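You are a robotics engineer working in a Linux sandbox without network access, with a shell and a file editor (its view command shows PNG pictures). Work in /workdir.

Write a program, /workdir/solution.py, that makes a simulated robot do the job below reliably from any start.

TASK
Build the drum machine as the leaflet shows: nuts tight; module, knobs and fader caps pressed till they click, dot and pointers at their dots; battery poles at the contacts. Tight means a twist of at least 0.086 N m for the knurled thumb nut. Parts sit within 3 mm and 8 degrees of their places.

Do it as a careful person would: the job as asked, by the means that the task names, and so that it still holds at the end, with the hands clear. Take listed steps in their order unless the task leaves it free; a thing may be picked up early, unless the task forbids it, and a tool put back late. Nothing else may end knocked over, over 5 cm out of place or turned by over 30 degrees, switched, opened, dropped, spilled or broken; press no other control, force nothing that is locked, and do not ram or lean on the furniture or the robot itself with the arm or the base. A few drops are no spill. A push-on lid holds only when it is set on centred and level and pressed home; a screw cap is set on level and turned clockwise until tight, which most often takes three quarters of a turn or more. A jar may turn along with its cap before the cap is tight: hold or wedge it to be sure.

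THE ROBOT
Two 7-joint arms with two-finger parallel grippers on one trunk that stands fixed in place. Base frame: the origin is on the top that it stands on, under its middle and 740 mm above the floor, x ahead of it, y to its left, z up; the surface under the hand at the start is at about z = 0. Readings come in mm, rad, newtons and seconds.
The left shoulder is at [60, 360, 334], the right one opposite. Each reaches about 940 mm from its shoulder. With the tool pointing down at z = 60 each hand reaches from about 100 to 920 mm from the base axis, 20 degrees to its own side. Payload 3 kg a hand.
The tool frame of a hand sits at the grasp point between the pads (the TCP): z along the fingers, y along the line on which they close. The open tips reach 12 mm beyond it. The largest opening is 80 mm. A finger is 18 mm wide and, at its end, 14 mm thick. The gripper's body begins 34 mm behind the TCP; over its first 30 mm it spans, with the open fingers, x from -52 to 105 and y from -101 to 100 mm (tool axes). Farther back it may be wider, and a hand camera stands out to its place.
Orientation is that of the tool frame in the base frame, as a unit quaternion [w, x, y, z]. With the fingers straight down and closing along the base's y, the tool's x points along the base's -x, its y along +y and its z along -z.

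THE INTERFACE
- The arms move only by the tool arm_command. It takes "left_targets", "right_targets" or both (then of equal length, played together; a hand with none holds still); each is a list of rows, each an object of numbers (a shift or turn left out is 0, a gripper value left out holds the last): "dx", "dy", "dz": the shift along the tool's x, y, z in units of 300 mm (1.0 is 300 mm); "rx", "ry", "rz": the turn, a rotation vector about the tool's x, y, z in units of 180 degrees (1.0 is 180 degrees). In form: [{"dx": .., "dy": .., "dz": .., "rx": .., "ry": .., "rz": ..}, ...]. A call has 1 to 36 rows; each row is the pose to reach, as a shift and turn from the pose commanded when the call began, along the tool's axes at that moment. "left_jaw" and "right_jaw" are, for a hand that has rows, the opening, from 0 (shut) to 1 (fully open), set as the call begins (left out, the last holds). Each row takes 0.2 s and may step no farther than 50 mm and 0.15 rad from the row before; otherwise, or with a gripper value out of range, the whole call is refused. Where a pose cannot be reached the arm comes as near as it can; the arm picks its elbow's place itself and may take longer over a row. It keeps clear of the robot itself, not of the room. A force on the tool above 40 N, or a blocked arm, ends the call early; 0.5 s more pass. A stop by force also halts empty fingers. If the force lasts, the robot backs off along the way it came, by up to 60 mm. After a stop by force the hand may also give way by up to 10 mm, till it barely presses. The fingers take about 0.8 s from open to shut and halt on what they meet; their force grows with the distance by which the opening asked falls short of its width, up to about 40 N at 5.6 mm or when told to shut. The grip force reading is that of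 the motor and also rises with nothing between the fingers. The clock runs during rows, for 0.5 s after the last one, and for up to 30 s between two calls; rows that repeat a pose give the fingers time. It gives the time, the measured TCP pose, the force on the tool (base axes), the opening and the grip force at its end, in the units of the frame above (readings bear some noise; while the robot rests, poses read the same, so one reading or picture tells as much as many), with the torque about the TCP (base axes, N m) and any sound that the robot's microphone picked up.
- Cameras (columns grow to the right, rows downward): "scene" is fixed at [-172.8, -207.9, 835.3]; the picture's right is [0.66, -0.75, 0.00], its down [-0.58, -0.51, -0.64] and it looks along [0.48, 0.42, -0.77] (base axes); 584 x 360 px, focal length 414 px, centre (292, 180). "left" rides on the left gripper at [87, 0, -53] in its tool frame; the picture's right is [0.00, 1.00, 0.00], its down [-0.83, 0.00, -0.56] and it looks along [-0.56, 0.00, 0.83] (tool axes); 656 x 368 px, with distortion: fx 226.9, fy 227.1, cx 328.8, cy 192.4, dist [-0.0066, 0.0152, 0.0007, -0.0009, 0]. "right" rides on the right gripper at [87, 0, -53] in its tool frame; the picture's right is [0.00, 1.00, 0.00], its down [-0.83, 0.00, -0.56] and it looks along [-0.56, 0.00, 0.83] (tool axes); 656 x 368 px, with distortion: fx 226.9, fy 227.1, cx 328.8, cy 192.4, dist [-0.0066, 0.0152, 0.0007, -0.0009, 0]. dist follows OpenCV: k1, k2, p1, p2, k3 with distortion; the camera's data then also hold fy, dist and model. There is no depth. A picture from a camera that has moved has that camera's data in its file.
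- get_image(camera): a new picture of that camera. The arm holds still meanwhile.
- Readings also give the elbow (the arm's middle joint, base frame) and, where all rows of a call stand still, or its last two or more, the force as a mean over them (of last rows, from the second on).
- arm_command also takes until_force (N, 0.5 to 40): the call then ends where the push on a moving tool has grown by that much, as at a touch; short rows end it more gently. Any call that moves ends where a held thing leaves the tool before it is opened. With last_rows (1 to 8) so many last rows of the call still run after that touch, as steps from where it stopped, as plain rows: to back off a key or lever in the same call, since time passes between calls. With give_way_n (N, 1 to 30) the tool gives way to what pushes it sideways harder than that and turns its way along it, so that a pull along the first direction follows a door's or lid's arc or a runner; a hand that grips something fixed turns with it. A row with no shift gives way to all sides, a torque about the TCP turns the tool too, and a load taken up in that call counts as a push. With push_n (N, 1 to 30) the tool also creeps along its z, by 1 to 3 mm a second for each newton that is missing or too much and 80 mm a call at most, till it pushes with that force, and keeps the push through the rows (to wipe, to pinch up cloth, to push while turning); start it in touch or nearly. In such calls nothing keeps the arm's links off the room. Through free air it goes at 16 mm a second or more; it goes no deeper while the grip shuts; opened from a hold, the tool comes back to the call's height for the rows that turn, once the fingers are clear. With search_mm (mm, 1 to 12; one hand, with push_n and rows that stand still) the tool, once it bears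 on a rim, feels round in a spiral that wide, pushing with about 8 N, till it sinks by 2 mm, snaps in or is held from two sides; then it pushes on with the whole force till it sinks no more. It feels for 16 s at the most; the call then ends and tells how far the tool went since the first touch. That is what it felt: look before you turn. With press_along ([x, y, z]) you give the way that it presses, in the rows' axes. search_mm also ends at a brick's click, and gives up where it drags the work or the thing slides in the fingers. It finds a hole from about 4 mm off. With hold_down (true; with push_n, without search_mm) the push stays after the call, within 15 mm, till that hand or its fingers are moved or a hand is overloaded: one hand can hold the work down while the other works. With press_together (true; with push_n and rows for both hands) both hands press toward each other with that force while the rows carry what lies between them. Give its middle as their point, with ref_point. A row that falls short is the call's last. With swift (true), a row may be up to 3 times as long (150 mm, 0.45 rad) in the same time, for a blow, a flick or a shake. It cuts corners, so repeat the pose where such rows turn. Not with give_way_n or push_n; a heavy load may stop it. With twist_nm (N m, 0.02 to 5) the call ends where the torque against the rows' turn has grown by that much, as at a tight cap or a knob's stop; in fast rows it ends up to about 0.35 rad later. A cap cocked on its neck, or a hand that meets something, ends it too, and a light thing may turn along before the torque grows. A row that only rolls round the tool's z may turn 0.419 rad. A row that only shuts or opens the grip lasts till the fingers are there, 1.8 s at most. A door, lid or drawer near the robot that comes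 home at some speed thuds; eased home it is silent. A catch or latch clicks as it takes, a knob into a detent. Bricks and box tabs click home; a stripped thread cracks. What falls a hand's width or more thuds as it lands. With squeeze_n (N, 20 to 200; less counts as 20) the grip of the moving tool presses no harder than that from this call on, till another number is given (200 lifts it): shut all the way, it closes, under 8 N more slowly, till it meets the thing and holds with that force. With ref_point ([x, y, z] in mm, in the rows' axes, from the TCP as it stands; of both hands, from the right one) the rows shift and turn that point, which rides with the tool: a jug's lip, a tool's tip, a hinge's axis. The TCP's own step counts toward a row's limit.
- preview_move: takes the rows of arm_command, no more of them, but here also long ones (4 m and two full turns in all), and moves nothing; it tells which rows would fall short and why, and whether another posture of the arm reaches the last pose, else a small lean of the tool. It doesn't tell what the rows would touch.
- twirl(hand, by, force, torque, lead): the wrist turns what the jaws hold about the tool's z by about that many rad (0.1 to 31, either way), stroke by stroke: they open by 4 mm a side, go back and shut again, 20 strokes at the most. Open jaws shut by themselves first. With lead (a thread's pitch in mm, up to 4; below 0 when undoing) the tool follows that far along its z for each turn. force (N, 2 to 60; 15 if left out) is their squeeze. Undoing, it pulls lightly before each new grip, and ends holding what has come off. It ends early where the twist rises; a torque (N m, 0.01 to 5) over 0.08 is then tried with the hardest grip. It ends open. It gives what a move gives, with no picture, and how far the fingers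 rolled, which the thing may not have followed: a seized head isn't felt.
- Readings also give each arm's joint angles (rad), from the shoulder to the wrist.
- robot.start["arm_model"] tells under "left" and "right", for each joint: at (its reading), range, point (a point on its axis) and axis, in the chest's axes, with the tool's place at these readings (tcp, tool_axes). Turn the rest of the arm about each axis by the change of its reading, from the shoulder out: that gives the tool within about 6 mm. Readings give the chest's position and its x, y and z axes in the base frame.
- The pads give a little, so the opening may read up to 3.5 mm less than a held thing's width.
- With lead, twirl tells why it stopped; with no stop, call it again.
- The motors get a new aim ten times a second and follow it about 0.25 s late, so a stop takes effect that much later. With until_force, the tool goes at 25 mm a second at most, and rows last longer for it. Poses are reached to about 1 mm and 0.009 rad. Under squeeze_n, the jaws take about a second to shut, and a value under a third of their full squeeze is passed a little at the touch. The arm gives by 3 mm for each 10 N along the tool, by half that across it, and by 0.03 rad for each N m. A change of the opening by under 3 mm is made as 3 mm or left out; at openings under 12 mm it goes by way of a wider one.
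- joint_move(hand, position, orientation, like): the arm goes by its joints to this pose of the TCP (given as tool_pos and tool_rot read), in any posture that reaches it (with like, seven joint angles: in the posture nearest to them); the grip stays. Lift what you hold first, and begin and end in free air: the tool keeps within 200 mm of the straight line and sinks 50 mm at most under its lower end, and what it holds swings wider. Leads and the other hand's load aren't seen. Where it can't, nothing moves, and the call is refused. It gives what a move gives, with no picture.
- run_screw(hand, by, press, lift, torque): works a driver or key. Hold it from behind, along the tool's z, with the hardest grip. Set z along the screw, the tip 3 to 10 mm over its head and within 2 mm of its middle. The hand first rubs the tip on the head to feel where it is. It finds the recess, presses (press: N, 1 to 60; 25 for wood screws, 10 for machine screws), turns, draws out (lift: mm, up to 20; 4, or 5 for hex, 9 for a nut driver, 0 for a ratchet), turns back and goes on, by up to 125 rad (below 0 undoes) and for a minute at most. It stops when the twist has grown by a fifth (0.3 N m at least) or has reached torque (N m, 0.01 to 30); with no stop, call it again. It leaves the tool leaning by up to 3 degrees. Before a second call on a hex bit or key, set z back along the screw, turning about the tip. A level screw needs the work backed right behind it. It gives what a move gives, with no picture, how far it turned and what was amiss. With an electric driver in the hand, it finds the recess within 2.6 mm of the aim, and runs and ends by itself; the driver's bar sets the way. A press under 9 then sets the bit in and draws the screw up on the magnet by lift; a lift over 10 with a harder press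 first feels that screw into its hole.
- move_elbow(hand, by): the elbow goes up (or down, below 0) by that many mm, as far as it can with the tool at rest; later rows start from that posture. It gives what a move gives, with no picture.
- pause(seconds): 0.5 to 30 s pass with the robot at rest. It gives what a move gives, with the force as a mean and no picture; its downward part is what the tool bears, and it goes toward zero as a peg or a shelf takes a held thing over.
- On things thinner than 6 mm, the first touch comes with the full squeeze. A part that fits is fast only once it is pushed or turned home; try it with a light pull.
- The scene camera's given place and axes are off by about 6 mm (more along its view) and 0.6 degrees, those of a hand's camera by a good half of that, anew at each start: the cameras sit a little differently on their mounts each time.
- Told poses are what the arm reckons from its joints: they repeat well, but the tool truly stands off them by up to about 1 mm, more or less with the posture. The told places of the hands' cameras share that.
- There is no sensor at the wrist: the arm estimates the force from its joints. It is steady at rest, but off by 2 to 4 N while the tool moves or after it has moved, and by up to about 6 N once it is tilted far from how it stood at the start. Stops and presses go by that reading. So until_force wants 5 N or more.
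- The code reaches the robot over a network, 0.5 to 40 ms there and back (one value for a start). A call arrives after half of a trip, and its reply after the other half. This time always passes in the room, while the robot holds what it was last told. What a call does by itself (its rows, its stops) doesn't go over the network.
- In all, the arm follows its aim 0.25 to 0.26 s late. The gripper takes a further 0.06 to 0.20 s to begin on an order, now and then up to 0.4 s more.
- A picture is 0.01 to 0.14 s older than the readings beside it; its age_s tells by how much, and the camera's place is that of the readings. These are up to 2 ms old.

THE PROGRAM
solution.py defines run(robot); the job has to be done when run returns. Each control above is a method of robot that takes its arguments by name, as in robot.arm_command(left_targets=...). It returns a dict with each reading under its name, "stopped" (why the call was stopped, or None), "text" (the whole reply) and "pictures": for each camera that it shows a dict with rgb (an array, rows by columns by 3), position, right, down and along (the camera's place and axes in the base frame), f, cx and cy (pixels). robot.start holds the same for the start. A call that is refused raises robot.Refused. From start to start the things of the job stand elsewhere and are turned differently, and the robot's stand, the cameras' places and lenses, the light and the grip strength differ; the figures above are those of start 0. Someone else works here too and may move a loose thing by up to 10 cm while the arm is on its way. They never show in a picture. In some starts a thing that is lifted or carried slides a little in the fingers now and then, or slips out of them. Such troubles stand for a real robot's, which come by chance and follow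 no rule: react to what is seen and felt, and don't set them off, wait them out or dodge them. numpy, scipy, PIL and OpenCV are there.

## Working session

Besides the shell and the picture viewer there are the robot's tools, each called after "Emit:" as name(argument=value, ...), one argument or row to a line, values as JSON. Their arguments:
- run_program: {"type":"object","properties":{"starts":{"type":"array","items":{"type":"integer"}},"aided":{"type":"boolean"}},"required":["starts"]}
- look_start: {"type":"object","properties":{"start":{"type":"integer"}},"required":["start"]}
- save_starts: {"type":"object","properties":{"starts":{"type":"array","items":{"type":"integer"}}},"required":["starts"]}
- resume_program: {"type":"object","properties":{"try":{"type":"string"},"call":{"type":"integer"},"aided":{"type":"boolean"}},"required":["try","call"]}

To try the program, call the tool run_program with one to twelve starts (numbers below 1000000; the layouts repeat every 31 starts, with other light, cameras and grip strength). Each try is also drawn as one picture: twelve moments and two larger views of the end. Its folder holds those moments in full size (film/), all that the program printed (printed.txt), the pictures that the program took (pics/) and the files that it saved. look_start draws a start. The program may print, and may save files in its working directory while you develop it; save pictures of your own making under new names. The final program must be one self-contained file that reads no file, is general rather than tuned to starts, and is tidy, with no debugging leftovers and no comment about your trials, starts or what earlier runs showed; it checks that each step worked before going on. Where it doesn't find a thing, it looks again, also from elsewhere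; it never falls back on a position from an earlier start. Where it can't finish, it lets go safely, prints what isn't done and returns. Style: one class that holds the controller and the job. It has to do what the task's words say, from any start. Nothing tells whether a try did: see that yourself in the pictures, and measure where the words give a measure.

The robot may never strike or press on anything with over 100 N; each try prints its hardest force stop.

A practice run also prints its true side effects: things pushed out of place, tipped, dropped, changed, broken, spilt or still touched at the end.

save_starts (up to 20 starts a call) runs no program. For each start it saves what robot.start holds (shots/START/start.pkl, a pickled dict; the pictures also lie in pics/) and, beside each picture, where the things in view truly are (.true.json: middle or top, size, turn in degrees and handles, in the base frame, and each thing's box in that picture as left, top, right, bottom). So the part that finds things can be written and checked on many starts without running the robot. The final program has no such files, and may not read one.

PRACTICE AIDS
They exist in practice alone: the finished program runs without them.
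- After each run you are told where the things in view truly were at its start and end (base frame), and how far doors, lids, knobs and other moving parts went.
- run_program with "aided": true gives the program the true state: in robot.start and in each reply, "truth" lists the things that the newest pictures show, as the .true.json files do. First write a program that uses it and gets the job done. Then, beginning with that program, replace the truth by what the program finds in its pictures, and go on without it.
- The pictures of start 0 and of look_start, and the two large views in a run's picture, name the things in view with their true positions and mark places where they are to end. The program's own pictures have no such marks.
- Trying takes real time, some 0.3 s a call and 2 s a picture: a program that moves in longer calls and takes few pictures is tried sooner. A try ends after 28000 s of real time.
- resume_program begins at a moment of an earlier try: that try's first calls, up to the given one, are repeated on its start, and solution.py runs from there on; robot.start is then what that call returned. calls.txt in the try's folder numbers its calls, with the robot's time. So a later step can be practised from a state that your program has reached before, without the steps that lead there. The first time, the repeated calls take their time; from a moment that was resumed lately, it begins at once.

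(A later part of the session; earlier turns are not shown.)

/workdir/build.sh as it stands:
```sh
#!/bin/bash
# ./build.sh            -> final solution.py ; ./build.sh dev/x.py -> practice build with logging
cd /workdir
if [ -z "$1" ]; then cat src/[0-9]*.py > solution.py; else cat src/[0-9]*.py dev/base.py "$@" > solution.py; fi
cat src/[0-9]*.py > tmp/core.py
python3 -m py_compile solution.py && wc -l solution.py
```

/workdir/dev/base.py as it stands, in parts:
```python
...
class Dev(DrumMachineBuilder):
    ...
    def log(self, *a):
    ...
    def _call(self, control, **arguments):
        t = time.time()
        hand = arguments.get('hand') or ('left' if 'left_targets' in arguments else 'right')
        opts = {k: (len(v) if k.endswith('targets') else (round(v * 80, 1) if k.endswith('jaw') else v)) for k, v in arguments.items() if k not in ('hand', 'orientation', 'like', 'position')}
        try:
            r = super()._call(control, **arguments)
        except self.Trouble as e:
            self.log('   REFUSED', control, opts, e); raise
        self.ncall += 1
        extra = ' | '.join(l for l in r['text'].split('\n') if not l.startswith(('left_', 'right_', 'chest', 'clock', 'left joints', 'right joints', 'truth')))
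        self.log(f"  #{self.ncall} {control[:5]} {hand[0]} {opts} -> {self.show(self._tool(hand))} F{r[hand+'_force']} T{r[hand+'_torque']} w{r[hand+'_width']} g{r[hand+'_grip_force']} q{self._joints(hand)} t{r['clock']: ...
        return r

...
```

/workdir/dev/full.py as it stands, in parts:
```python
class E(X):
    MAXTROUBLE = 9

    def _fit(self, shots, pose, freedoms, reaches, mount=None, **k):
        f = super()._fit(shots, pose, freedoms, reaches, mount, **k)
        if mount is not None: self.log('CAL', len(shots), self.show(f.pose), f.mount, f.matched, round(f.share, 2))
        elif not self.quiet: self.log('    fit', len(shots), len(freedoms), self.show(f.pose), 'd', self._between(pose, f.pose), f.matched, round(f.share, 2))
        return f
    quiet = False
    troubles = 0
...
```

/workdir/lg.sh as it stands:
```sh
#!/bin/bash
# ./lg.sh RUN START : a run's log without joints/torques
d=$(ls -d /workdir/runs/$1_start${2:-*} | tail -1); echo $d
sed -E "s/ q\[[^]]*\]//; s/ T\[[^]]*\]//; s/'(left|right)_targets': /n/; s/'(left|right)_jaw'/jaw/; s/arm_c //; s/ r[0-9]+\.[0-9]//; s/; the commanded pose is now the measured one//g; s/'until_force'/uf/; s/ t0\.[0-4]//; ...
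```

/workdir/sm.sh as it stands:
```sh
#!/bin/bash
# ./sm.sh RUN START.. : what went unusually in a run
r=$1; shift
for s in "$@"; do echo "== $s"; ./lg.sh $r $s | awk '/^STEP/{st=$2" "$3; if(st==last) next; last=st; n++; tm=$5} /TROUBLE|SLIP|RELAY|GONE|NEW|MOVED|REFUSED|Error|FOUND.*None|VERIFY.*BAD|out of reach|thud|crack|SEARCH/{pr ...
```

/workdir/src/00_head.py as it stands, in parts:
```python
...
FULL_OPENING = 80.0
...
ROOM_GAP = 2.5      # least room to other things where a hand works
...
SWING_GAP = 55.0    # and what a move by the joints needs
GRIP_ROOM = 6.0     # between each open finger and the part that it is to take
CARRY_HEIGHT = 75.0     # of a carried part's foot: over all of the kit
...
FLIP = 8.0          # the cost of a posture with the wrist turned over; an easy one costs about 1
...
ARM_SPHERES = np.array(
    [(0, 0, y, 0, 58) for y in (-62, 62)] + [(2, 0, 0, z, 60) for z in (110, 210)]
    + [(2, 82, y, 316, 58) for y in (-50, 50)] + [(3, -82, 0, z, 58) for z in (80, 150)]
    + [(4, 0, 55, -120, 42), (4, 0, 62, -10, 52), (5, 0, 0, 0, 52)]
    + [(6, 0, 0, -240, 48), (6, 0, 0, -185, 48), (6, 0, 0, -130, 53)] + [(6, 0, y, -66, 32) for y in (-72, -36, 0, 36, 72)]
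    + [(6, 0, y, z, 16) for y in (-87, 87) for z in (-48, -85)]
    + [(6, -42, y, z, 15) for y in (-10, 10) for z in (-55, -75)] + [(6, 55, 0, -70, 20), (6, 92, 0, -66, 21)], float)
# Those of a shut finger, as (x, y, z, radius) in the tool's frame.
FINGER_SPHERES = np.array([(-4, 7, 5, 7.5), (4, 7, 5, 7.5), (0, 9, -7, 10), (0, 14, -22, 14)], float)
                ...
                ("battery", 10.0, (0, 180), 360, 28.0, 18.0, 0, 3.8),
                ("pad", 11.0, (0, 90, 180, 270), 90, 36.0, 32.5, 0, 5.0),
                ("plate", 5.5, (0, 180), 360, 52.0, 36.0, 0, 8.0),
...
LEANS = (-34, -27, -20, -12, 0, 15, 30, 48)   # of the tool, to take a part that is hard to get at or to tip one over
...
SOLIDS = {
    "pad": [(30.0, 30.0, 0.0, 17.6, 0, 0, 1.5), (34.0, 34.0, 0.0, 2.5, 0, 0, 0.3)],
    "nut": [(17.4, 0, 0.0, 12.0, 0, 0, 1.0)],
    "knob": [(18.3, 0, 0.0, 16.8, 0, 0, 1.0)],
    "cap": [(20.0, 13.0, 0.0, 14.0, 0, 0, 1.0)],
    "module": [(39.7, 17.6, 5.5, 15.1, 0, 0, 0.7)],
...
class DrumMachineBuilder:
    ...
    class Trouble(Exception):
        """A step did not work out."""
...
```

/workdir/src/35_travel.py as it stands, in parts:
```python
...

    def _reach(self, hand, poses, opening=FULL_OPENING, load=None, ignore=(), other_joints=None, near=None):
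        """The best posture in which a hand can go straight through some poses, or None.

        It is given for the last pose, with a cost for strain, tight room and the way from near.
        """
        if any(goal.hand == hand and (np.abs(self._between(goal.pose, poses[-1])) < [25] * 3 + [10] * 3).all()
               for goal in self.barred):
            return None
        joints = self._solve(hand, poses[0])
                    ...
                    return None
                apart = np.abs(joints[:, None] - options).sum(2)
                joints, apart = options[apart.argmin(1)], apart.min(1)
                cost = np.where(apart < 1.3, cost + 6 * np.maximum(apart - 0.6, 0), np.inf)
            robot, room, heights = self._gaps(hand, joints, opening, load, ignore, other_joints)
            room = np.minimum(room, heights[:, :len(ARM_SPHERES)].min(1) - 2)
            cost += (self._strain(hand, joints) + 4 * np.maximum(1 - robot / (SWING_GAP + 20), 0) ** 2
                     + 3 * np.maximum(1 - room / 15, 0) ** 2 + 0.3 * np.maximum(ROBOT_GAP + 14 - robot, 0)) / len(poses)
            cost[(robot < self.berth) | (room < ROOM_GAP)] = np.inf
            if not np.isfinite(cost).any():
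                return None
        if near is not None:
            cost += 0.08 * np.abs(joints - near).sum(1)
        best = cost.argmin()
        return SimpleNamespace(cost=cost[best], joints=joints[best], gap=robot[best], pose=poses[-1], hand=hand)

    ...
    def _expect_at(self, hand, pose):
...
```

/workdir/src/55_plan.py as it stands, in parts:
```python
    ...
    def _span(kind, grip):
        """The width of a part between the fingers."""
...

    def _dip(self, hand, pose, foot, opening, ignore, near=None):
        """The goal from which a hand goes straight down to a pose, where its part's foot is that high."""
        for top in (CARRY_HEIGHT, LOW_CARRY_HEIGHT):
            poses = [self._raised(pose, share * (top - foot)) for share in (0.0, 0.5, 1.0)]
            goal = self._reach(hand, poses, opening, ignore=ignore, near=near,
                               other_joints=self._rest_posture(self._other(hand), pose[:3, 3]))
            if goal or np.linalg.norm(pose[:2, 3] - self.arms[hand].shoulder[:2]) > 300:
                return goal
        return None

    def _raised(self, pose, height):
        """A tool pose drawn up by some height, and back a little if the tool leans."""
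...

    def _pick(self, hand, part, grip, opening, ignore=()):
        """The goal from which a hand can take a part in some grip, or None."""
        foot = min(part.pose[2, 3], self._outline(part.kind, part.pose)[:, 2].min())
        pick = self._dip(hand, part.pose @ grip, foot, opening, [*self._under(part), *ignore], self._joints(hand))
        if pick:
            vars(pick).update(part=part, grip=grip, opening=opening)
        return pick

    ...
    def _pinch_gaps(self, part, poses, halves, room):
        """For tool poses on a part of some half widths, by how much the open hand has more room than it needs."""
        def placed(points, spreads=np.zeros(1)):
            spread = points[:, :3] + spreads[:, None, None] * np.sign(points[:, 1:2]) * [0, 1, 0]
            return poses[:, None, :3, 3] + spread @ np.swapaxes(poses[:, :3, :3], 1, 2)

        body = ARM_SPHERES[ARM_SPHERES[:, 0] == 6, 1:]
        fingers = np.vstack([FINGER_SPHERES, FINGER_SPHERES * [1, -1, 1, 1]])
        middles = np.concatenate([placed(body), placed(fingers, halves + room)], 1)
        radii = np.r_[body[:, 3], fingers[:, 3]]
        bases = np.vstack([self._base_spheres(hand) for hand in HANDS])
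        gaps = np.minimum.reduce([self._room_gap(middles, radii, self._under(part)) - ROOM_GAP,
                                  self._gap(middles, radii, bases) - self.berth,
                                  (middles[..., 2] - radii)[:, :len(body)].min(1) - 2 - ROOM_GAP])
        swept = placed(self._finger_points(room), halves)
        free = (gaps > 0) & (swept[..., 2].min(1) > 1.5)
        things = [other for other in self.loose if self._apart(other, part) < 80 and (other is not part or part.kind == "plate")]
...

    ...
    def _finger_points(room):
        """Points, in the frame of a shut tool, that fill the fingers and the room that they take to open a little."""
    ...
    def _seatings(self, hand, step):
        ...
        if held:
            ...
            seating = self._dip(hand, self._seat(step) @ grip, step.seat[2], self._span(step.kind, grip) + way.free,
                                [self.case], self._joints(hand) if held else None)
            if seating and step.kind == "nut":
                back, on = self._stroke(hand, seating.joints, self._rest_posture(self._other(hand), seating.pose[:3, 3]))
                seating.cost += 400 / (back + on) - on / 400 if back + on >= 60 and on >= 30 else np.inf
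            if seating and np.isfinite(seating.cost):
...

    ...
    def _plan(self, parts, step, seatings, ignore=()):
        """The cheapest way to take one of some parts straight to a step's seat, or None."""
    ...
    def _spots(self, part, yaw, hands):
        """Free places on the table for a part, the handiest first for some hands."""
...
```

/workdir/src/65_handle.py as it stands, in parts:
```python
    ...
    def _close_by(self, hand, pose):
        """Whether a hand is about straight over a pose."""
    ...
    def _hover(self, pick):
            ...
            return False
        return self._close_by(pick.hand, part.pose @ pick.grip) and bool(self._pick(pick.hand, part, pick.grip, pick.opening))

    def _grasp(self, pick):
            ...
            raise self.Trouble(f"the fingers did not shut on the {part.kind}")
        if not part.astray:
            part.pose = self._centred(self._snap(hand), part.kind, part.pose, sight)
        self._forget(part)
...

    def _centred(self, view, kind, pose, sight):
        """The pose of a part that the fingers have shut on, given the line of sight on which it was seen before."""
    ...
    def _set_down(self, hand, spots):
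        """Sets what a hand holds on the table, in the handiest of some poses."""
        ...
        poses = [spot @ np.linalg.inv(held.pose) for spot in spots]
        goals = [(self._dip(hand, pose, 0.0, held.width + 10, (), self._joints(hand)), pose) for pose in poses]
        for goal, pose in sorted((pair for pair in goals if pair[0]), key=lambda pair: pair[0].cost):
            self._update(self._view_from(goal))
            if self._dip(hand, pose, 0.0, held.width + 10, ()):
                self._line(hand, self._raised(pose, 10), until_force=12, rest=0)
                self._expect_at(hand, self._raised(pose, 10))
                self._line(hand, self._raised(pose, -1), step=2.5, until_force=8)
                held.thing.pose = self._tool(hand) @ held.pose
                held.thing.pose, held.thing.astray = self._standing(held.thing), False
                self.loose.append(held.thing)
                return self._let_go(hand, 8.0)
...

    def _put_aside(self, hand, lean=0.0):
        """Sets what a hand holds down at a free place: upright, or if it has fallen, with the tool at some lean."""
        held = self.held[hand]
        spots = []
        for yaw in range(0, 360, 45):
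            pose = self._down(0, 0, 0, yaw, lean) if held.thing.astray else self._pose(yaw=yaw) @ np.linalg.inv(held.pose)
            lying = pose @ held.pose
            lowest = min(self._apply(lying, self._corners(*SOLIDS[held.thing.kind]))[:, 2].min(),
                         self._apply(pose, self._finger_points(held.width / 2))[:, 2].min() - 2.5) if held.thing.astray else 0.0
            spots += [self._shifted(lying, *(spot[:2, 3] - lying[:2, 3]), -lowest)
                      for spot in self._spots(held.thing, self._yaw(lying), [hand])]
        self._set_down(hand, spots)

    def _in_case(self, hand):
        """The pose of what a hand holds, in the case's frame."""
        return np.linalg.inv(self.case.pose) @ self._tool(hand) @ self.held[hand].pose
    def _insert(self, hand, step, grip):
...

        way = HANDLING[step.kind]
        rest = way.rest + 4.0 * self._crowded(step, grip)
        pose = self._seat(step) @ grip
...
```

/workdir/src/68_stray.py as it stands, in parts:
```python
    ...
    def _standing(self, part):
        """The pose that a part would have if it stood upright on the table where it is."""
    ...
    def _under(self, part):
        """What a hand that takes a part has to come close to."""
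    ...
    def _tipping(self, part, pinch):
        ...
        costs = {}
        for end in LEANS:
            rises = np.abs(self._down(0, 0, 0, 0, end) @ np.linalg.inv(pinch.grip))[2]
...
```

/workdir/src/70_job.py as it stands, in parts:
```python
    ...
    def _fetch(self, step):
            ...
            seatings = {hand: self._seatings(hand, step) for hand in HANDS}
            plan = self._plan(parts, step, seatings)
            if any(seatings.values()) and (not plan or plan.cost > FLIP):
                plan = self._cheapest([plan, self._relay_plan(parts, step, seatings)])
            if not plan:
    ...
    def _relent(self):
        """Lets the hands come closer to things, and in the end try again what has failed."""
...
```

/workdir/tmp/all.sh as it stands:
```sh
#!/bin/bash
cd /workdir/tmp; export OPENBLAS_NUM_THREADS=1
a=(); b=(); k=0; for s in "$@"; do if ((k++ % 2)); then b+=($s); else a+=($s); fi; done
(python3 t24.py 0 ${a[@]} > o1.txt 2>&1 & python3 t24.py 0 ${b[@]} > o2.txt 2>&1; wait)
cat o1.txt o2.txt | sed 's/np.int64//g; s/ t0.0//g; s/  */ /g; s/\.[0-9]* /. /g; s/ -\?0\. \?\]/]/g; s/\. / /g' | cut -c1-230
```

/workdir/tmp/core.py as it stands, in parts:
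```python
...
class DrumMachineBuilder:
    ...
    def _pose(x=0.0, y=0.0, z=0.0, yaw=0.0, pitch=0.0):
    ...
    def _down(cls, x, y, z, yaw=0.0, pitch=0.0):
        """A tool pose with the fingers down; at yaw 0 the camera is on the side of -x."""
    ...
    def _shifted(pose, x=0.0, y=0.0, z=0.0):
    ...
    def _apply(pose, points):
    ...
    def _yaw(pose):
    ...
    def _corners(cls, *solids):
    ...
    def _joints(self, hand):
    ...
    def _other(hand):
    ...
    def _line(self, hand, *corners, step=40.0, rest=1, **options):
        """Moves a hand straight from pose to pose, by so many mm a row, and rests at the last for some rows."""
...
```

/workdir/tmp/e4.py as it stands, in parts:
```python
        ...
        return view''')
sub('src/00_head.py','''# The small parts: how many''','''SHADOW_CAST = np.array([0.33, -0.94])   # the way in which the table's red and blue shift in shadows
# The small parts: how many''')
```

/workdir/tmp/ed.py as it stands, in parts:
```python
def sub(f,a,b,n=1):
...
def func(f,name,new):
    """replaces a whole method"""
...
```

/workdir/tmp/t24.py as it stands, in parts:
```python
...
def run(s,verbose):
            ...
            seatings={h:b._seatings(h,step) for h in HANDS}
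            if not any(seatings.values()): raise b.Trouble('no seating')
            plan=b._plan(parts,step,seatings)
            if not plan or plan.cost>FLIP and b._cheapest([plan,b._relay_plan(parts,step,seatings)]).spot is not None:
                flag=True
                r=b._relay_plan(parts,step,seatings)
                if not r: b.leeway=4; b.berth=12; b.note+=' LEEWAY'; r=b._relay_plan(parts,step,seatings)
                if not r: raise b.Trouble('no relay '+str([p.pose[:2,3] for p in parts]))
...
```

```bash
cd /workdir/tmp && python3 - <<'E'
from ed import *
# hysteresis
sub('src/00_head.py','GRIP_ROOM = 6.0 ','SLACK = 1.5         # by which a move that has been planned may get tighter before it is given up\nGRIP_ROOM = 6.0 ')
sub('src/35_travel.py','def _reach(self, hand, poses, opening=FULL_OPENING, load=None, ignore=(), other_joints=None, near=None):',
 'def _reach(self, hand, poses, opening=FULL_OPENING, load=None, ignore=(), other_joints=None, near=None, slack=0.0):')
sub('src/35_travel.py','cost[(robot < self.berth) | (room < ROOM_GAP)] = np.inf','cost[(robot < self.berth - 2 * slack) | (room < ROOM_GAP - slack)] = np.inf')
sub('src/55_plan.py','def _dip(self, hand, pose, foot, opening, ignore, near=None):','def _dip(self, hand, pose, foot, opening, ignore, near=None, slack=0.0):')
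sub('src/55_plan.py','goal = self._reach(hand, poses, opening, ignore=ignore, near=near,\n','goal = self._reach(hand, poses, opening, ignore=ignore, near=near, slack=slack,\n')
sub('src/55_plan.py','def _pick(self, hand, part, grip, opening, ignore=()):','def _pick(self, hand, part, grip, opening, ignore=(), slack=0.0):')
sub('src/55_plan.py','[*self._under(part), *ignore], self._joints(hand))','[*self._under(part), *ignore], self._joints(hand), slack)')
sub('src/55_plan.py','[self.case], self._joints(hand) if held else None)','[self.case], *((self._joints(hand), SLACK) if held else ()))')
sub('src/55_plan.py','if back + on >= 60 and on >= 30 else np.inf','if back + on >= (50 if held else 60) and on >= 25 else np.inf')
sub('src/65_handle.py','''        return self._close_by(pick.hand, part.pose @ pick.grip) and bool(self._pick(pick.hand, part, pick.grip, pick.opening))''',
'''        return bool(self._close_by(pick.hand, part.pose @ pick.grip)
                    and self._pick(pick.hand, part, pick.grip, pick.opening, slack=SLACK))''')
sub('src/65_handle.py','''(), self._joints(hand)), pose) for pose in poses]''','''(), self._joints(hand), SLACK), pose) for pose in poses]''')
sub('src/65_handle.py','''            if self._dip(hand, pose, 0.0, held.width + 10, ()):
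                self._line(hand, self._raised(pose, 10), until_force=12, rest=0)
                self._expect_at(hand, self._raised(pose, 10))
''','''            if self._dip(hand, pose, 0.0, held.width + 10, (), slack=SLACK):
                self._line(hand, self._raised(pose, 20), until_force=12, rest=0)
                self._expect_at(hand, self._raised(pose, 20))
''')
sub('src/65_handle.py','''                held.thing.pose, held.thing.astray = self._standing(held.thing), False
''','''                held.thing.pose = self._standing(held.thing)
''')
sub('src/65_handle.py','''        if not part.astray:
            part.pose = self._centred(''','''        part.astray |= part.kind == "pad" and width > self._span("pad", pick.grip) + 1.5
        if not part.astray:
            part.pose = self._centred(''')
func('src/65_handle.py','_put_aside','''
    def _put_aside(self, hand, lean=0.0):
        """Sets what a hand holds down at a free place: upright, or if it has fallen, with the tool at some lean."""
        held = self.held[hand]
        spots = []
        for yaw in range(0, 360, 45):
            pose = self._down(0, 0, 0, yaw, lean) if held.thing.astray else self._pose(yaw=yaw) @ np.linalg.inv(held.pose)
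            lying = pose @ held.pose
            lowest = min(self._apply(lying, self._corners(*SOLIDS[held.thing.kind]))[:, 2].min(),
                         self._apply(pose, self._finger_points(held.width / 2))[:, 2].min() - 2.5,
                         (self._apply(pose, HAND_SPHERES[:, :3])[:, 2] - HAND_SPHERES[:, 3]).min() - 5)
            spots += [self._shifted(lying, *(spot[:2, 3] - lying[:2, 3]), -lowest * held.thing.astray)
                      for spot in self._spots(held.thing, self._yaw(lying), [hand])]
        self._set_down(hand, spots)
''')
sub('src/00_head.py','# Those of a shut finger','HAND_SPHERES = ARM_SPHERES[ARM_SPHERES[:, 0] == 6, 1:]\n# Those of a shut finger')
sub('src/55_plan.py','''        body = ARM_SPHERES[ARM_SPHERES[:, 0] == 6, 1:]
''','')
sub('src/55_plan.py','[placed(body), placed','[placed(HAND_SPHERES), placed')
sub('src/55_plan.py','np.r_[body[:, 3], fingers','np.r_[HAND_SPHERES[:, 3], fingers')
sub('src/55_plan.py','[:, :len(body)]','[:, :len(HAND_SPHERES)]')
sub('src/68_stray.py','for end in LEANS:','for end in LEANS[1:]:')
sub('src/00_head.py','36.0, 32.5, 0, 5.0)','36.0, 33.5, 0, 5.0)')
sub('src/65_handle.py','way.rest + 4.0 * self._crowded','way.rest + 3.0 * self._crowded')
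sub('src/70_job.py','''            plan = self._plan(parts, step, seatings)
            if any(seatings.values()) and (not plan or plan.cost > FLIP):
''','''            if not any(seatings.values()):
                self._relent()
                raise self.Trouble(f"neither hand reaches the {step.kind}'s seat")
            plan = self._plan(parts, step, seatings)
            if not plan or plan.cost > FLIP:
''')
sub('dev/base.py','''            self.log('   REFUSED', control, opts, e); raise''','''            self.log('   REFUSED', control, opts, e, *(('to', np.array(arguments['position']), 'q', np.array(arguments['like']) * self.arms[hand].signs, 'from', self._joints(hand), 'other', self._joints(self._other(hand))) if control == 'joint_move' else ())); raise''')
sub('dev/full.py','MAXTROUBLE = 9','MAXTROUBLE = 24')
E
cd .. && grep -n "astray" src/*.py | cut -c1-170
```

```text
src/35_travel.py:60:        astray = np.linalg.norm(tools[:, :3, 3] - np.linspace(*ends, count), axis=1).max()
src/35_travel.py:61:        tame = astray < 150 and tools[:, 2, 3].min() > ends[:, 2].min() - 30 and tools[:, 2, 2].max() < -0.6
src/48_find.py:122:        doubts counts the close looks that did not bear it out. It is astray if it does not stand
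src/48_find.py:126:                               astray=False, axis=np.zeros(3))
src/55_plan.py:176:        cost = np.linalg.norm(places - part.pose[:3, 3], axis=1) - (6 if part.astray else 3) * np.minimum(room, 60 + 70 * part.astray)
src/60_watch.py:19:            return part.kind != "plate" and not part.astray and steep and not self._lookup(view.fingers, pixel(part), True)
src/60_watch.py:94:        part.astray = fit.share < (SURE if plate else UPRIGHT)
src/60_watch.py:95:        if not part.astray:
src/60_watch.py:99:        return not part.astray
src/65_handle.py:34:        part.astray |= part.kind == "pad" and width > self._span("pad", pick.grip) + 1.5
src/65_handle.py:35:        if not part.astray:
src/65_handle.py:101:            pose = self._down(0, 0, 0, yaw, lean) if held.thing.astray else self._pose(yaw=yaw) @ np.linalg.inv(held.pose)
src/65_handle.py:106:            spots += [self._shifted(lying, *(spot[:2, 3] - lying[:2, 3]), -lowest * held.thing.astray)
src/68_stray.py:78:        part.astray, part.doubts = True, 0
src/68_stray.py:87:        part.astray = 2 * len(upright) < len(views)
src/68_stray.py:88:        if not part.astray:
src/68_stray.py:99:            if part.kind != "plate" and not part.astray:
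src/68_stray.py:131:            part.astray, part.doubts = False, part.doubts + 1
src/68_stray.py:135:        if not (part.astray or self._aloft(part)):
src/68_stray.py:145:        if part.astray:
src/70_job.py:14:            strays = [part for part in parts if part.astray or self._aloft(part)]
src/70_job.py:63:            ready = held.tries <= 2 and (self.gauged == hand if step.kind == "plate" else not held.thing.astray)
```

```bash
cd /workdir && ./build.sh && (cd tmp && timeout 500 ./all.sh 12 2>&1 | tail -30); ./build.sh dev/xlib.py dev/full.py
```

```text
2140 solution.py
 12 module purple RELAY left [478 481.] y84 grip [ 0 0 19.3] y-90 w52 c2.1/2 -> [340 60.] y84 [l2] [l1] [l2] [r2] [l1] [r1] right cost 3 pick [340 60.] q5 -0.0->-0.3
 12 battery orange RELAY left [398 447.] y84 grip [ 2 0 17.55] y180 w38 c1.6/2 -> [480 20.] y84 [r2] [l2] [l2] [l2] [r2] [l1] [r2] right cost 3 pick [480 20.] q5 0.0->-0.3
 12 pad blue RELAY left [365 -80.] y6 grip [ 0 9 18.02] y-90 t20 w42 c3.3/4 -> [260 -40.] y6 [r2r] [l2] [r1] [l1 tilt21] [l2] [r2] [l1] [r1] right cost 2 pick [260 -40.] q5 -0.0->-0.0
 12 pad red RELAY right [172 255.] y30 grip [-2 -8 21.52] y87 t15 w46 c8.0/9 -> [360 40.] y30 [l1] [r1r tilt15] [r1r tilt15] [r1 tilt15] [l1] [r1] right cost 0 pick [360 40.] q5 -0.0->-0.0
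 12 pad blue RELAY left [ 79 -18.] y60 grip [ -0 -12 20.18] y-90 t48 w42 c6.9/7 -> [180 0.] y30 [r2] [l2] [l1 tilt48] [l2] [r2] [l1] [r1r] right cost 3 pick [180.] q5 0.0->-0.0
 12 pad yellow RELAY left [112 -94.] y84 grip [ 0 0 17.8] y180 w42 c1.6/2 -> [240 0.] y84 [r2r] [l2] [r1] [l1] [l2] [r2] [l1] [r1] right cost 2 pick [240.] q5 -0.0->-0.0
 12 plate cream RELAY left [242 543.] y-5 grip [-0 31 19.09] y90 t15 w68 c2.5/3 -> [300 560.] y-5 [r2] [l1 tilt15] [l1 tilt15] [l1 tilt15] [l3] left cost 4 pick [303 589.] q5 0.0->1.2
 12 nut yellow [l1] [r1] [l1] [r2r] right cost 10 pick [185 77.] q5 -0.0->-1 stroke ((25), (80))
 12 knob black RELAY left [496 109.] y-0 grip [-1 0 17 ] y-15 t12 w30 c2.6/3 -> [500 20.] y-0 [r3r] [l2] [l1] [l1] [l1] left cost 1 pick [500 20.] q5 -0.0->-0.0
 12 knob black RELAY left [324 122.] y-0 grip [ 0 -1 17 ] y105 t12 w30 c2.6/3 -> [320 100.] y-0 [l1] [l1] [l1] [l1] left cost 2 pick [320 100.] q5 0.0->0.0
 12 cap orange RELAY right [391 130.] y60 grip [-1 -0 15 ] y30 t12 w32 c3.8/4 -> [400 80.] y60 [l1r] [r2r] [r1] [r1] [r1] right cost 0 pick [400 80.] q5 0.0->-0.0
12 rrrrrrrrllrrrllllrr case [322 280.] y-89 cpu 49
2452 solution.py
```

Emit:
run_program(
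  starts=[124,126,134,136],
  aided=true,
)

```text
start 124: the program ran to its end; ended at 1089 s after 578 calls; force stops 0; side effects: none; picture: runs/042_start124/film.png
truly, at the start (base frame, mm): drum machine case middle [320.0, 281.0, 26.0], turned -90.0 degrees; square battery middle [466.0, 357.0, 9.0], turned -48.0 degrees; red drum pad middle [259.0, 19.0, 9.0], turned 81.0 degrees; blue drum pad middle [134.0, 75.0, 9.0], turned -90.0 degrees; yellow drum pad middle [350.0, 106.0, 9.0], turned -10.0 degrees; blue drum pad middle [478.0, -61.0, 9.0], turned 114.0 degrees; yellow drum pad middle [128.0, 146.0, 9.0], turned -118.0 degrees; red drum pad middle [143.0, -26.0, 9.0], turned 173.0 degrees; face plate middle [210.0, 562.0, 9.0], turned -28.0 degrees; sound module middle [442.0, 704.0, 8.0], turned 118.0 degrees; knurled thumb nut middle [478.0, 62.0, 6.0], turned -100.0 degrees; knurled thumb nut middle [181.0, -122.0, 6.0], turned 113.0 degrees; knurled thumb nut middle [558.0, -19.0, 6.0], turned -24.0 degrees; knurled thumb nut middle [450.0, 165.0, 6.0], turned 102.0 degrees; black pointer knob middle [485.0, 108.0, 9.0], turned -103.0 degrees; teal pointer knob middle [371.0, 33.0, 9.0], turned -67.0 degrees
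truly, at the end (base frame, mm): drum machine case middle [320.0, 280.0, 26.0], turned -90.0 degrees; red drum pad middle [256.0, 323.0, 37.0], turned 90.0 degrees; blue drum pad middle [302.0, 323.0, 37.0], turned -90.0 degrees; yellow drum pad middle [302.0, 280.0, 37.0], turned 0.0 degrees; blue drum pad middle [256.0, 280.0, 37.0], turned 180.0 degrees; yellow drum pad middle [256.0, 237.0, 37.0], turned -90.0 degrees; red drum pad middle [302.0, 237.0, 37.0], turned 90.0 degrees; face plate middle [320.0, 280.0, 45.0], turned -90.0 degrees; knurled thumb nut middle [394.0, 187.0, 45.0], turned -67.0 degrees; knurled thumb nut middle [246.0, 372.0, 45.0], turned 90.0 degrees; knurled thumb nut middle [244.0, 188.0, 45.0], turned -13.0 degrees; knurled thumb nut middle [396.0, 371.0, 45.0], turned 169.0 degrees; black pointer knob middle [485.0, 108.0, 9.0], turned -103.0 degrees; teal pointer knob middle [371.0, 33.0, 9.0], turned -67.0 degrees; black pointer knob middle [293.0, 100.0, 9.0], turned -73.0 degrees; teal pointer knob middle [366.0, -39.0, 9.0], turned 133.0 degrees
Stopped: the left hand did not arrive: stopped in row 2 (left hand): the arm was blocked (arm near the other arm); the commanded pose is now the measured one.
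Not done: black knob, teal knob, black knob, teal knob, orange cap, orange cap

start 126: the program ran to its end; ended at 1356 s after 796 calls; force stops 0; side effects: none; picture: runs/042_start126/film.png
truly, at the start (base frame, mm): drum machine case middle [320.0, 285.0, 26.0], turned -90.0 degrees; square battery middle [466.0, 277.0, 9.0], turned -26.0 degrees; red drum pad middle [480.0, -2.0, 9.0], turned -119.0 degrees; blue drum pad middle [133.0, 79.0, 9.0], turned 62.0 degrees; yellow drum pad middle [109.0, 195.0, 9.0], turned -173.0 degrees; blue drum pad middle [333.0, 44.0, 9.0], turned 121.0 degrees; yellow drum pad middle [198.0, 127.0, 9.0], turned 163.0 degrees; red drum pad middle [488.0, 209.0, 9.0], turned 108.0 degrees; face plate middle [171.0, 625.0, 9.0], turned 91.0 degrees; sound module middle [438.0, 534.0, 8.0], turned -94.0 degrees; knurled thumb nut middle [186.0, 197.0, 6.0], turned -57.0 degrees; knurled thumb nut middle [596.0, 23.0, 6.0], turned -39.0 degrees; knurled thumb nut middle [504.0, 126.0, 6.0], turned 87.0 degrees; knurled thumb nut middle [188.0, 239.0, 6.0], turned -163.0 degrees; black pointer knob middle [395.0, 124.0, 9.0], turned -80.0 degrees; teal pointer knob middle [360.0, -9.0, 9.0], turned 43.0 degrees
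truly, at the end (base frame, mm): drum machine case middle [317.0, 285.0, 26.0], turned -91.0 degrees; red drum pad middle [299.0, 242.0, 37.0], turned -91.0 degrees; blue drum pad middle [253.0, 286.0, 37.0], turned 89.0 degrees; yellow drum pad middle [252.0, 243.0, 37.0], turned 179.0 degrees; blue drum pad middle [300.0, 328.0, 37.0], turned 179.0 degrees; yellow drum pad middle [299.0, 286.0, 37.0], turned 179.0 degrees; red drum pad middle [254.0, 329.0, 37.0], turned -91.0 degrees; face plate middle [317.0, 285.0, 45.0], turned -91.0 degrees; knurled thumb nut middle [241.0, 194.0, 45.0], turned -78.0 degrees; knurled thumb nut middle [391.0, 192.0, 45.0], turned 53.0 degrees; knurled thumb nut middle [394.0, 376.0, 45.0], turned 151.0 degrees; knurled thumb nut middle [244.0, 378.0, 45.0], turned 79.0 degrees; black pointer knob middle [395.0, 124.0, 9.0], turned -80.0 degrees; teal pointer knob middle [360.0, -9.0, 9.0], turned 43.0 degrees; black pointer knob middle [427.0, 63.0, 9.0], turned -79.0 degrees; teal pointer knob middle [271.0, -91.0, 9.0], turned -136.0 degrees
ubles')
                                        ^^^^^^^^^^^^^^^^^^^^^^^^^^^^^^^^^^^^^^^
RuntimeError: too many troubles

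start 134: the program ran to its end; ended at 1083 s after 571 calls; force stops 0; side effects: none; picture: runs/042_start134/film.png
truly, at the start (base frame, mm): drum machine case middle [320.0, 285.0, 26.0], turned -90.0 degrees; square battery middle [523.0, 607.0, 9.0], turned -30.0 degrees; red drum pad middle [310.0, 64.0, 9.0], turned -24.0 degrees; blue drum pad middle [74.0, 154.0, 9.0], turned -9.0 degrees; yellow drum pad middle [154.0, 107.0, 9.0], turned -3.0 degrees; blue drum pad middle [218.0, -43.0, 9.0], turned 171.0 degrees; yellow drum pad middle [159.0, 187.0, 9.0], turned -73.0 degrees; red drum pad middle [489.0, 322.0, 9.0], turned 159.0 degrees; face plate middle [240.0, 569.0, 9.0], turned 141.0 degrees; sound module middle [417.0, 488.0, 8.0], turned 105.0 degrees; knurled thumb nut middle [452.0, -86.0, 6.0], turned -156.0 degrees; knurled thumb nut middle [373.0, 135.0, 6.0], turned -78.0 degrees; knurled thumb nut middle [268.0, -62.0, 6.0], turned -179.0 degrees; knurled thumb nut middle [511.0, -7.0, 6.0], turned 6.0 degrees; black pointer knob middle [465.0, 199.0, 9.0], turned -71.0 degrees; teal pointer knob middle [378.0, 47.0, 9.0], turned 33.0 degrees
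truly, at the end (base frame, mm): drum machine case middle [320.0, 282.0, 26.0], turned -90.0 degrees; red drum pad middle [255.0, 325.0, 37.0], turned 0.0 degrees; blue drum pad middle [256.0, 282.0, 37.0], turned 0.0 degrees; yellow drum pad middle [302.0, 282.0, 37.0], turned 0.0 degrees; blue drum pad middle [301.0, 325.0, 37.0], turned -180.0 degrees; yellow drum pad middle [256.0, 239.0, 37.0], turned -90.0 degrees; red drum pad middle [302.0, 239.0, 37.0], turned -180.0 degrees; face plate middle [320.0, 282.0, 45.0], turned -90.0 degrees; knurled thumb nut middle [245.0, 374.0, 45.0], turned -176.0 degrees; knurled thumb nut middle [245.0, 190.0, 45.0], turned 21.0 degrees; knurled thumb nut middle [395.0, 190.0, 45.0], turned -85.0 degrees; knurled thumb nut middle [395.0, 374.0, 45.0], turned 11.0 degrees; black pointer knob middle [465.0, 199.0, 9.0], turned -71.0 degrees; teal pointer knob middle [378.0, 47.0, 9.0], turned 33.0 degrees; black pointer knob middle [493.0, 91.0, 9.0], turned -81.0 degrees; teal pointer knob middle [360.0, -13.0, 9.0], turned -167.0 degrees
Stopped: the left hand did not arrive: stopped in row 1 (left hand): the arm was blocked (arm near the other arm); the commanded pose is now the measured one.
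Not done: black knob, teal knob, black knob, teal knob, orange cap, orange cap

start 136: the program ran to its end; ended at 1352 s after 748 calls; force stops 0; side effects: none; picture: runs/042_start136/film.png
truly, at the start (base frame, mm): drum machine case middle [322.0, 281.0, 26.0], turned -89.0 degrees; square battery middle [399.0, 456.0, 9.0], turned -95.0 degrees; red drum pad middle [173.0, 254.0, 9.0], turned -140.0 degrees; blue drum pad middle [365.0, -80.0, 9.0], turned 96.0 degrees; yellow drum pad middle [225.0, 121.0, 9.0], turned -179.0 degrees; blue drum pad middle [81.0, -18.0, 9.0], turned 151.0 degrees; yellow drum pad middle [112.0, -96.0, 9.0], turned -6.0 degrees; red drum pad middle [464.0, 302.0, 9.0], turned -11.0 degrees; face plate middle [242.0, 544.0, 9.0], turned -6.0 degrees; sound module middle [479.0, 481.0, 8.0], turned 85.0 degrees; knurled thumb nut middle [228.0, 60.0, 6.0], turned -50.0 degrees; knurled thumb nut middle [524.0, -33.0, 6.0], turned -134.0 degrees; knurled thumb nut middle [185.0, 77.0, 6.0], turned 92.0 degrees; knurled thumb nut middle [176.0, 132.0, 6.0], turned -121.0 degrees; black pointer knob middle [324.0, 122.0, 9.0], turned -49.0 degrees; teal pointer knob middle [281.0, 59.0, 9.0], turned -123.0 degrees
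truly, at the end (base frame, mm): drum machine case middle [322.0, 280.0, 26.0], turned -90.0 degrees; red drum pad middle [304.0, 237.0, 37.0], turned 180.0 degrees; blue drum pad middle [304.0, 323.0, 37.0], turned -90.0 degrees; yellow drum pad middle [304.0, 280.0, 37.0], turned -180.0 degrees; blue drum pad middle [258.0, 280.0, 37.0], turned 90.0 degrees; yellow drum pad middle [258.0, 237.0, 37.0], turned 0.0 degrees; red drum pad middle [258.0, 323.0, 37.0], turned 180.0 degrees; face plate middle [322.0, 280.0, 45.0], turned -90.0 degrees; knurled thumb nut middle [397.0, 372.0, 45.0], turned -12.0 degrees; knurled thumb nut middle [397.0, 188.0, 45.0], turned -130.0 degrees; knurled thumb nut middle [247.0, 372.0, 45.0], turned 99.0 degrees; knurled thumb nut middle [247.0, 188.0, 45.0], turned -140.0 degrees; black pointer knob middle [390.0, 262.0, 49.0], turned -90.0 degrees; teal pointer knob middle [390.0, 298.0, 49.0], turned -91.0 degrees; black pointer knob middle [390.0, 334.0, 49.0], turned -92.0 degrees; teal pointer knob middle [390.0, 226.0, 49.0], turned -93.0 degrees
```

```bash
cd /workdir; W=190 ./sm.sh 042 124 126 134 136 | grep -v 'MOVED\|RELAY\|REFUSED joint' | sed -E 's/@.*//' | uniq -c | cut -c1-170
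```

```text
      1 == 124
      1 [0 module] TROUBLE attempt the fingers did not shut on the module 
      1 [0 module] GONE module purple [442.27 703.67]
      1 [0 module] NEW module purple [489.51 731.31] 0.9
      2 [12 nut] TROUBLE attempt the nut has to be taken anew 
     17 [13 knob] TROUBLE attempt the left hand did not arrive: stopped in row 2 (left hand): the arm was blocked (arm near the other arm) 
      1 [13 knob] TROUBLE attempt the left hand did not arrive: stopped in row 1 (left hand): the arm was blocked (arm near the other arm) 
      2 [13 knob] TROUBLE attempt the left hand did not arrive: stopped in row 2 (left hand): the arm was blocked (arm near the other arm) 
      1 last step 13 knob t1057 real time 1726 cpu 68 calls 574
      1 == 126
      1 [8 plate] TROUBLE attempt the fingers did not shut on the plate 
      1 [8 plate] SEARCH ('plate', 'cream') ()
      1 [9 nut] TROUBLE attempt the wrist has no room to turn the nut 
      1 [11 nut]  #425 r {uf: 12, n4, jaw: 29.4} -> [187.4 239.6 37.5] y179.8 F[-1.0, -0.1, 1.9] w30.8 g0.1 t776 right hand out of reach, approached as far as the arm can
      1 [11 nut] TROUBLE attempt the right hand did not arrive: it fell short 
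      1 [12 nut]  #516 l {n6} -> [348.1 456.6 80.1] y-166.8 t5.8 F[1.3, 1.7, -0.1] w17.2 g33.0 t960 left hand out of reach, approached as far as the arm can: row 4 (row 4
      1 [12 nut] TROUBLE attempt the left hand did not arrive: it fell short 
      1 [12 nut]  #517 l {n3} -> [347.7 457.7 88.9] y-167.4 t6.1 F[0.8, 0.8, 1.3] w17.2 g33.1 t961 left hand out of reach, approached as far as the arm can: row 1 (row 1:
      1 [12 nut]  #518 l {n4} -> [313.4 471. 98.1] y-166.8 t13.0 F[-1.1, 1.1, 2.1] w17.2 g33.2 t963 left hand out of reach, approached as far as the arm can: row 3 (row 3
      1 [12 nut] TROUBLE attempt the left hand did not arrive: it fell short 
      1 [12 nut] TROUBLE attempt the nut has to be taken anew 
      1 [12 nut]  #545 l {n18} -> [582. 360.1 243.7] y-89.5 t33.8 F[0.6, 0.1, 2.2] w16.8 g33.1 t1005 left hand out of reach, approached as far as the arm can: row 8 (row 
      1 [12 nut] TROUBLE attempt the left hand did not arrive: it fell short 
      1 [12 nut]  #553 l {n18} -> [580.1 386.9 242.3] y-79.2 t33.0 F[1.2, -0.8, 2.7] w16.8 g32.8 t1016 left hand out of reach, approached as far as the arm can: row 8 (ro
      1 [12 nut] TROUBLE attempt the left hand did not arrive: it fell short 
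      1 [12 nut] TROUBLE attempt the nut has to be taken anew 
      1 [12 nut]  #580 l {n14} -> [574.7 328.5 249.5] y-99.9 t34.7 F[2.0, 0.3, 3.5] w16.8 g33.1 t1061 left hand out of reach, approached as far as the arm can: row 4 (row
      1 [12 nut] TROUBLE attempt the left hand did not arrive: it fell short 
      1 [12 nut]  #588 l {n18} -> [530.1 397.2 289.3] y-52.4 t33.3 F[0.3, 0.0, 1.6] w16.8 g33.0 t1072 left hand out of reach, approached as far as the arm can: row 9 (row
      1 [12 nut] TROUBLE attempt the left hand did not arrive: it fell short 
      1 [12 nut]  #590 l {n9} -> [549.5 331.1 290.4] y-49.2 t37.1 F[-0.9, 0.1, 2.0] w16.8 g33.1 t1076 left hand out of reach, approached as far as the arm can: row 8 (row
      1 [12 nut] TROUBLE attempt the left hand did not arrive: it fell short 
      1 [12 nut]  #593 l {n18} -> [548.2 401.3 334.7] y-49.0 t37.8 F[1.0, -2.1, 2.7] w16.8 g33.3 t1083 left hand out of reach, approached as far as the arm can: row 1 (ro
      1 [12 nut] TROUBLE attempt the left hand did not arrive: it fell short 
      1 [12 nut] TROUBLE attempt the nut has to be taken anew 
      1 [12 nut]  #619 l {n3} -> [347.3 317.5 154.4] y-119.8 t1.5 F[-1.4, 0.9, 1.6] w16.8 g32.7 t1125 left hand out of reach, approached as far as the arm can: row 1 (row
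      1 [12 nut] TROUBLE attempt the left hand did not arrive: it fell short 
      1 [12 nut] TROUBLE attempt the left hand did not arrive: stopped in row 5 (left hand): the arm was blocked (arm near the robot's body) 
      1 [12 nut]  #653 l {n4} -> [243.8 378.2 91.5] y-172.5 F[-0.7, 0.8, 0.4] w32.1 g0.0 t1180 left hand out of reach, approached as far as the arm can: row 2 (row 2: the
      1 [12 nut]  #654 l {n3} -> [243.8 378.1 91.4] y-172.7 F[-0.6, 1.0, 0.4] w32.1 g0.0 t1181 left hand out of reach, approached as far as the arm can: row 1 (row 1: the
      1 [12 nut]  #731 r {n4} -> [242.1 378.3 88.1] y-138.6 F[-1.6, 1.2, 2.2] w36.7 g0.0 t1340 right hand out of reach, approached as far as the arm can: row 2 (row 2: th
      1 [13 knob] TROUBLE attempt the left hand did not arrive: stopped in row 2 (left hand): the arm was blocked (arm near the other arm) 
      1 [13 knob]  #734 r {n3} -> [242.3 378. 88.9] y-138.6 F[-1.7, 1.0, 1.4] w36.7 g0.0 t1342 right hand out of reach, approached as far as the arm can: row 1 (row 1: th
      1 [13 knob] TROUBLE attempt the left hand did not arrive: stopped in row 1 (left hand): the arm was blocked (arm near the other arm) 
      1 [13 knob]  #736 r {n3} -> [242.2 378.1 88.9] y-138.6 F[-1.6, 0.1, 0.9] w36.7 g0.0 t1344 right hand out of reach, approached as far as the arm can: row 1 (row 1: t
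      1 [13 knob] TROUBLE attempt the left hand did not arrive: stopped in row 2 (left hand): the arm was blocked (arm near the other arm) 
      1 [13 knob]  #738 r {n3} -> [242.2 378.1 88.9] y-138.6 F[-1.3, 0.2, 1.6] w36.7 g0.0 t1346 right hand out of reach, approached as far as the arm can: row 1 (row 1: t
      1 [13 knob] TROUBLE attempt the left hand did not arrive: stopped in row 2 (left hand): the arm was blocked (arm near the other arm) 
      1 [13 knob]  #740 r {n3} -> [242.2 378.1 88.9] y-138.6 F[-1.9, -0.1, 2.6] w36.7 g0.1 t1347 right hand out of reach, approached as far as the arm can: row 1 (row 1: 
      1 [13 knob] TROUBLE attempt the left hand did not arrive: stopped in row 1 (left hand): the arm was blocked (arm near the other arm) 
      1 [13 knob]  #742 r {n3} -> [242.2 378.1 88.9] y-138.6 F[-2.3, 0.2, 2.7] w36.7 g0.1 t1349 right hand out of reach, approached as far as the arm can: row 1 (row 1: t
      1 [13 knob] TROUBLE attempt the left hand did not arrive: stopped in row 1 (left hand): the arm was blocked (arm near the other arm) 
      1 [13 knob]  #744 r {n3} -> [242.2 378.1 88.9] y-138.6 F[-1.8, 0.9, 1.9] w36.7 g0.1 t1351 right hand out of reach, approached as far as the arm can: row 1 (row 1: t
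      1 [13 knob] TROUBLE attempt the left hand did not arrive: stopped in row 2 (left hand): the arm was blocked (arm near the other arm) 
      1 [13 knob]  #746 r {n3} -> [242.2 378.1 88.9] y-138.6 F[-1.9, 1.7, 2.1] w36.7 g0.1 t1353 right hand out of reach, approached as far as the arm can: row 1 (row 1: t
      1 [13 knob] TROUBLE attempt the left hand did not arrive: stopped in row 1 (left hand): the arm was blocked (arm near the other arm) 
      1 [13 knob]  #748 r {n3} -> [242.2 378.1 88.9] y-138.6 F[-1.9, 2.2, 1.3] w36.7 g0.2 t1355 right hand out of reach, approached as far as the arm can: row 1 (row 1: t
      1 [13 knob] TROUBLE attempt the left hand did not arrive: stopped in row 1 (left hand): the arm was blocked (arm near the other arm) 
      1 [13 knob]  if self.troubles > self.MAXTROUBLE: raise RuntimeError('too many troubles')
      1 [13 knob] RuntimeError: too many troubles
      1 last step 13 knob t1340 real time 2178 cpu 89 calls 749
      1 == 134
     20 [13 knob] TROUBLE attempt the left hand did not arrive: stopped in row 1 (left hand): the arm was blocked (arm near the other arm) 
      1 last step 13 knob t1051 real time 1720 cpu 64 calls 571
      1 == 136
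      1 [3 pad] TROUBLE attempt the fingers did not shut on the pad 
      1 [3 pad] GONE pad blue [365.33 -81.08]
      1 [3 pad] NEW pad blue [450.56 -43.78] 0.81
      1 last step 18 cap t1287 real time 2235 cpu 100 calls 742
```

```bash
cd /workdir && awk '/^STEP 13/{p=1} p' runs/042_start124/log.txt | grep -v ' fit \|MOVED' | head -14 | cut -c1-420
```

```text
STEP 13 knob black t1057 real 1690 call 549
  HOVER right [293.32 101.34   0.  ] y-0.0 t0.0 grip [ 0.  0. 17.] y130.0 t0.0 w 30 cost 0.7
  #550 arm_c l {'left_targets': 2} -> [284.5 733.6 716. ] y54.2 t5.4 F[1.0, -0.9, -0.6] T[-0.2, 0.21, 0.03] w24.6 g0.0 q[ 0.08 -0.12  0.88  1.1  -0.01  2.11  0.01] t1058 r1.0 STOP stopped in row 2 (left hand): the arm was blocked (arm near the other arm); the commanded pose is now the measured one stops so far: 1 | stopped in row 2 (left hand): the arm was blocked (arm near the other arm); the commanded pose is now t
TROUBLE attempt the left hand did not arrive: stopped in row 2 (left hand): the arm was blocked (arm near the other arm); the commanded pose is now the measured one @ ['_fetch', '_hover', '_hover', '_view_from', '_take_over', '_park', '_travel', '_cover', '_follow', '_expect_at']
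STEP 13 knob black t1058 real 1691 call 550
  HOVER right [293.32 101.34   0.  ] y-0.0 t0.0 grip [ 0.  0. 17.] y130.0 t0.0 w 30 cost 0.7
  #551 arm_c l {'left_targets': 2} -> [284.4 733.5 716. ] y54.2 t5.4 F[0.0, 0.1, 0.4] T[-0.14, 0.1, -0.1] w24.6 g0.1 q[ 0.08 -0.12  0.88  1.1  -0.01  2.11  0.01] t1059 r1.0 STOP stopped in row 2 (left hand): the arm was blocked (arm near the other arm); the commanded pose is now the measured one stops so far: 2 | stopped in row 2 (left hand): the arm was blocked (arm near the other arm); the commanded pose is now the
TROUBLE attempt the left hand did not arrive: stopped in row 2 (left hand): the arm was blocked (arm near the other arm); the commanded pose is now the measured one @ ['_fetch', '_hover', '_hover', '_view_from', '_take_over', '_park', '_travel', '_cover', '_follow', '_expect_at']
STEP 13 knob black t1059 real 1692 call 551
  HOVER right [293.32 101.34   0.  ] y-0.0 t0.0 grip [ 0.  0. 17.] y130.0 t0.0 w 30 cost 0.7
  #552 arm_c l {'left_targets': 2} -> [284.3 733.5 716. ] y54.2 t5.4 F[1.0, -1.0, 0.3] T[-0.11, 0.29, -0.01] w24.6 g0.0 q[ 0.08 -0.12  0.88  1.1  -0.01  2.11  0.01] t1060 r1.0 STOP stopped in row 2 (left hand): the arm was blocked (arm near the other arm); the commanded pose is now the measured one stops so far: 3 | stopped in row 2 (left hand): the arm was blocked (arm near the other arm); the commanded pose is now 
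TROUBLE attempt the left hand did not arrive: stopped in row 2 (left hand): the arm was blocked (arm near the other arm); the commanded pose is now the measured one @ ['_fetch', '_hover', '_hover', '_view_from', '_take_over', '_park', '_travel', '_cover', '_follow', '_expect_at']
STEP 13 knob black t1060 real 1694 call 552
  HOVER right [293.32 101.34   0.  ] y-0.0 t0.0 grip [ 0.  0. 17.] y130.0 t0.0 w 30 cost 0.7
```

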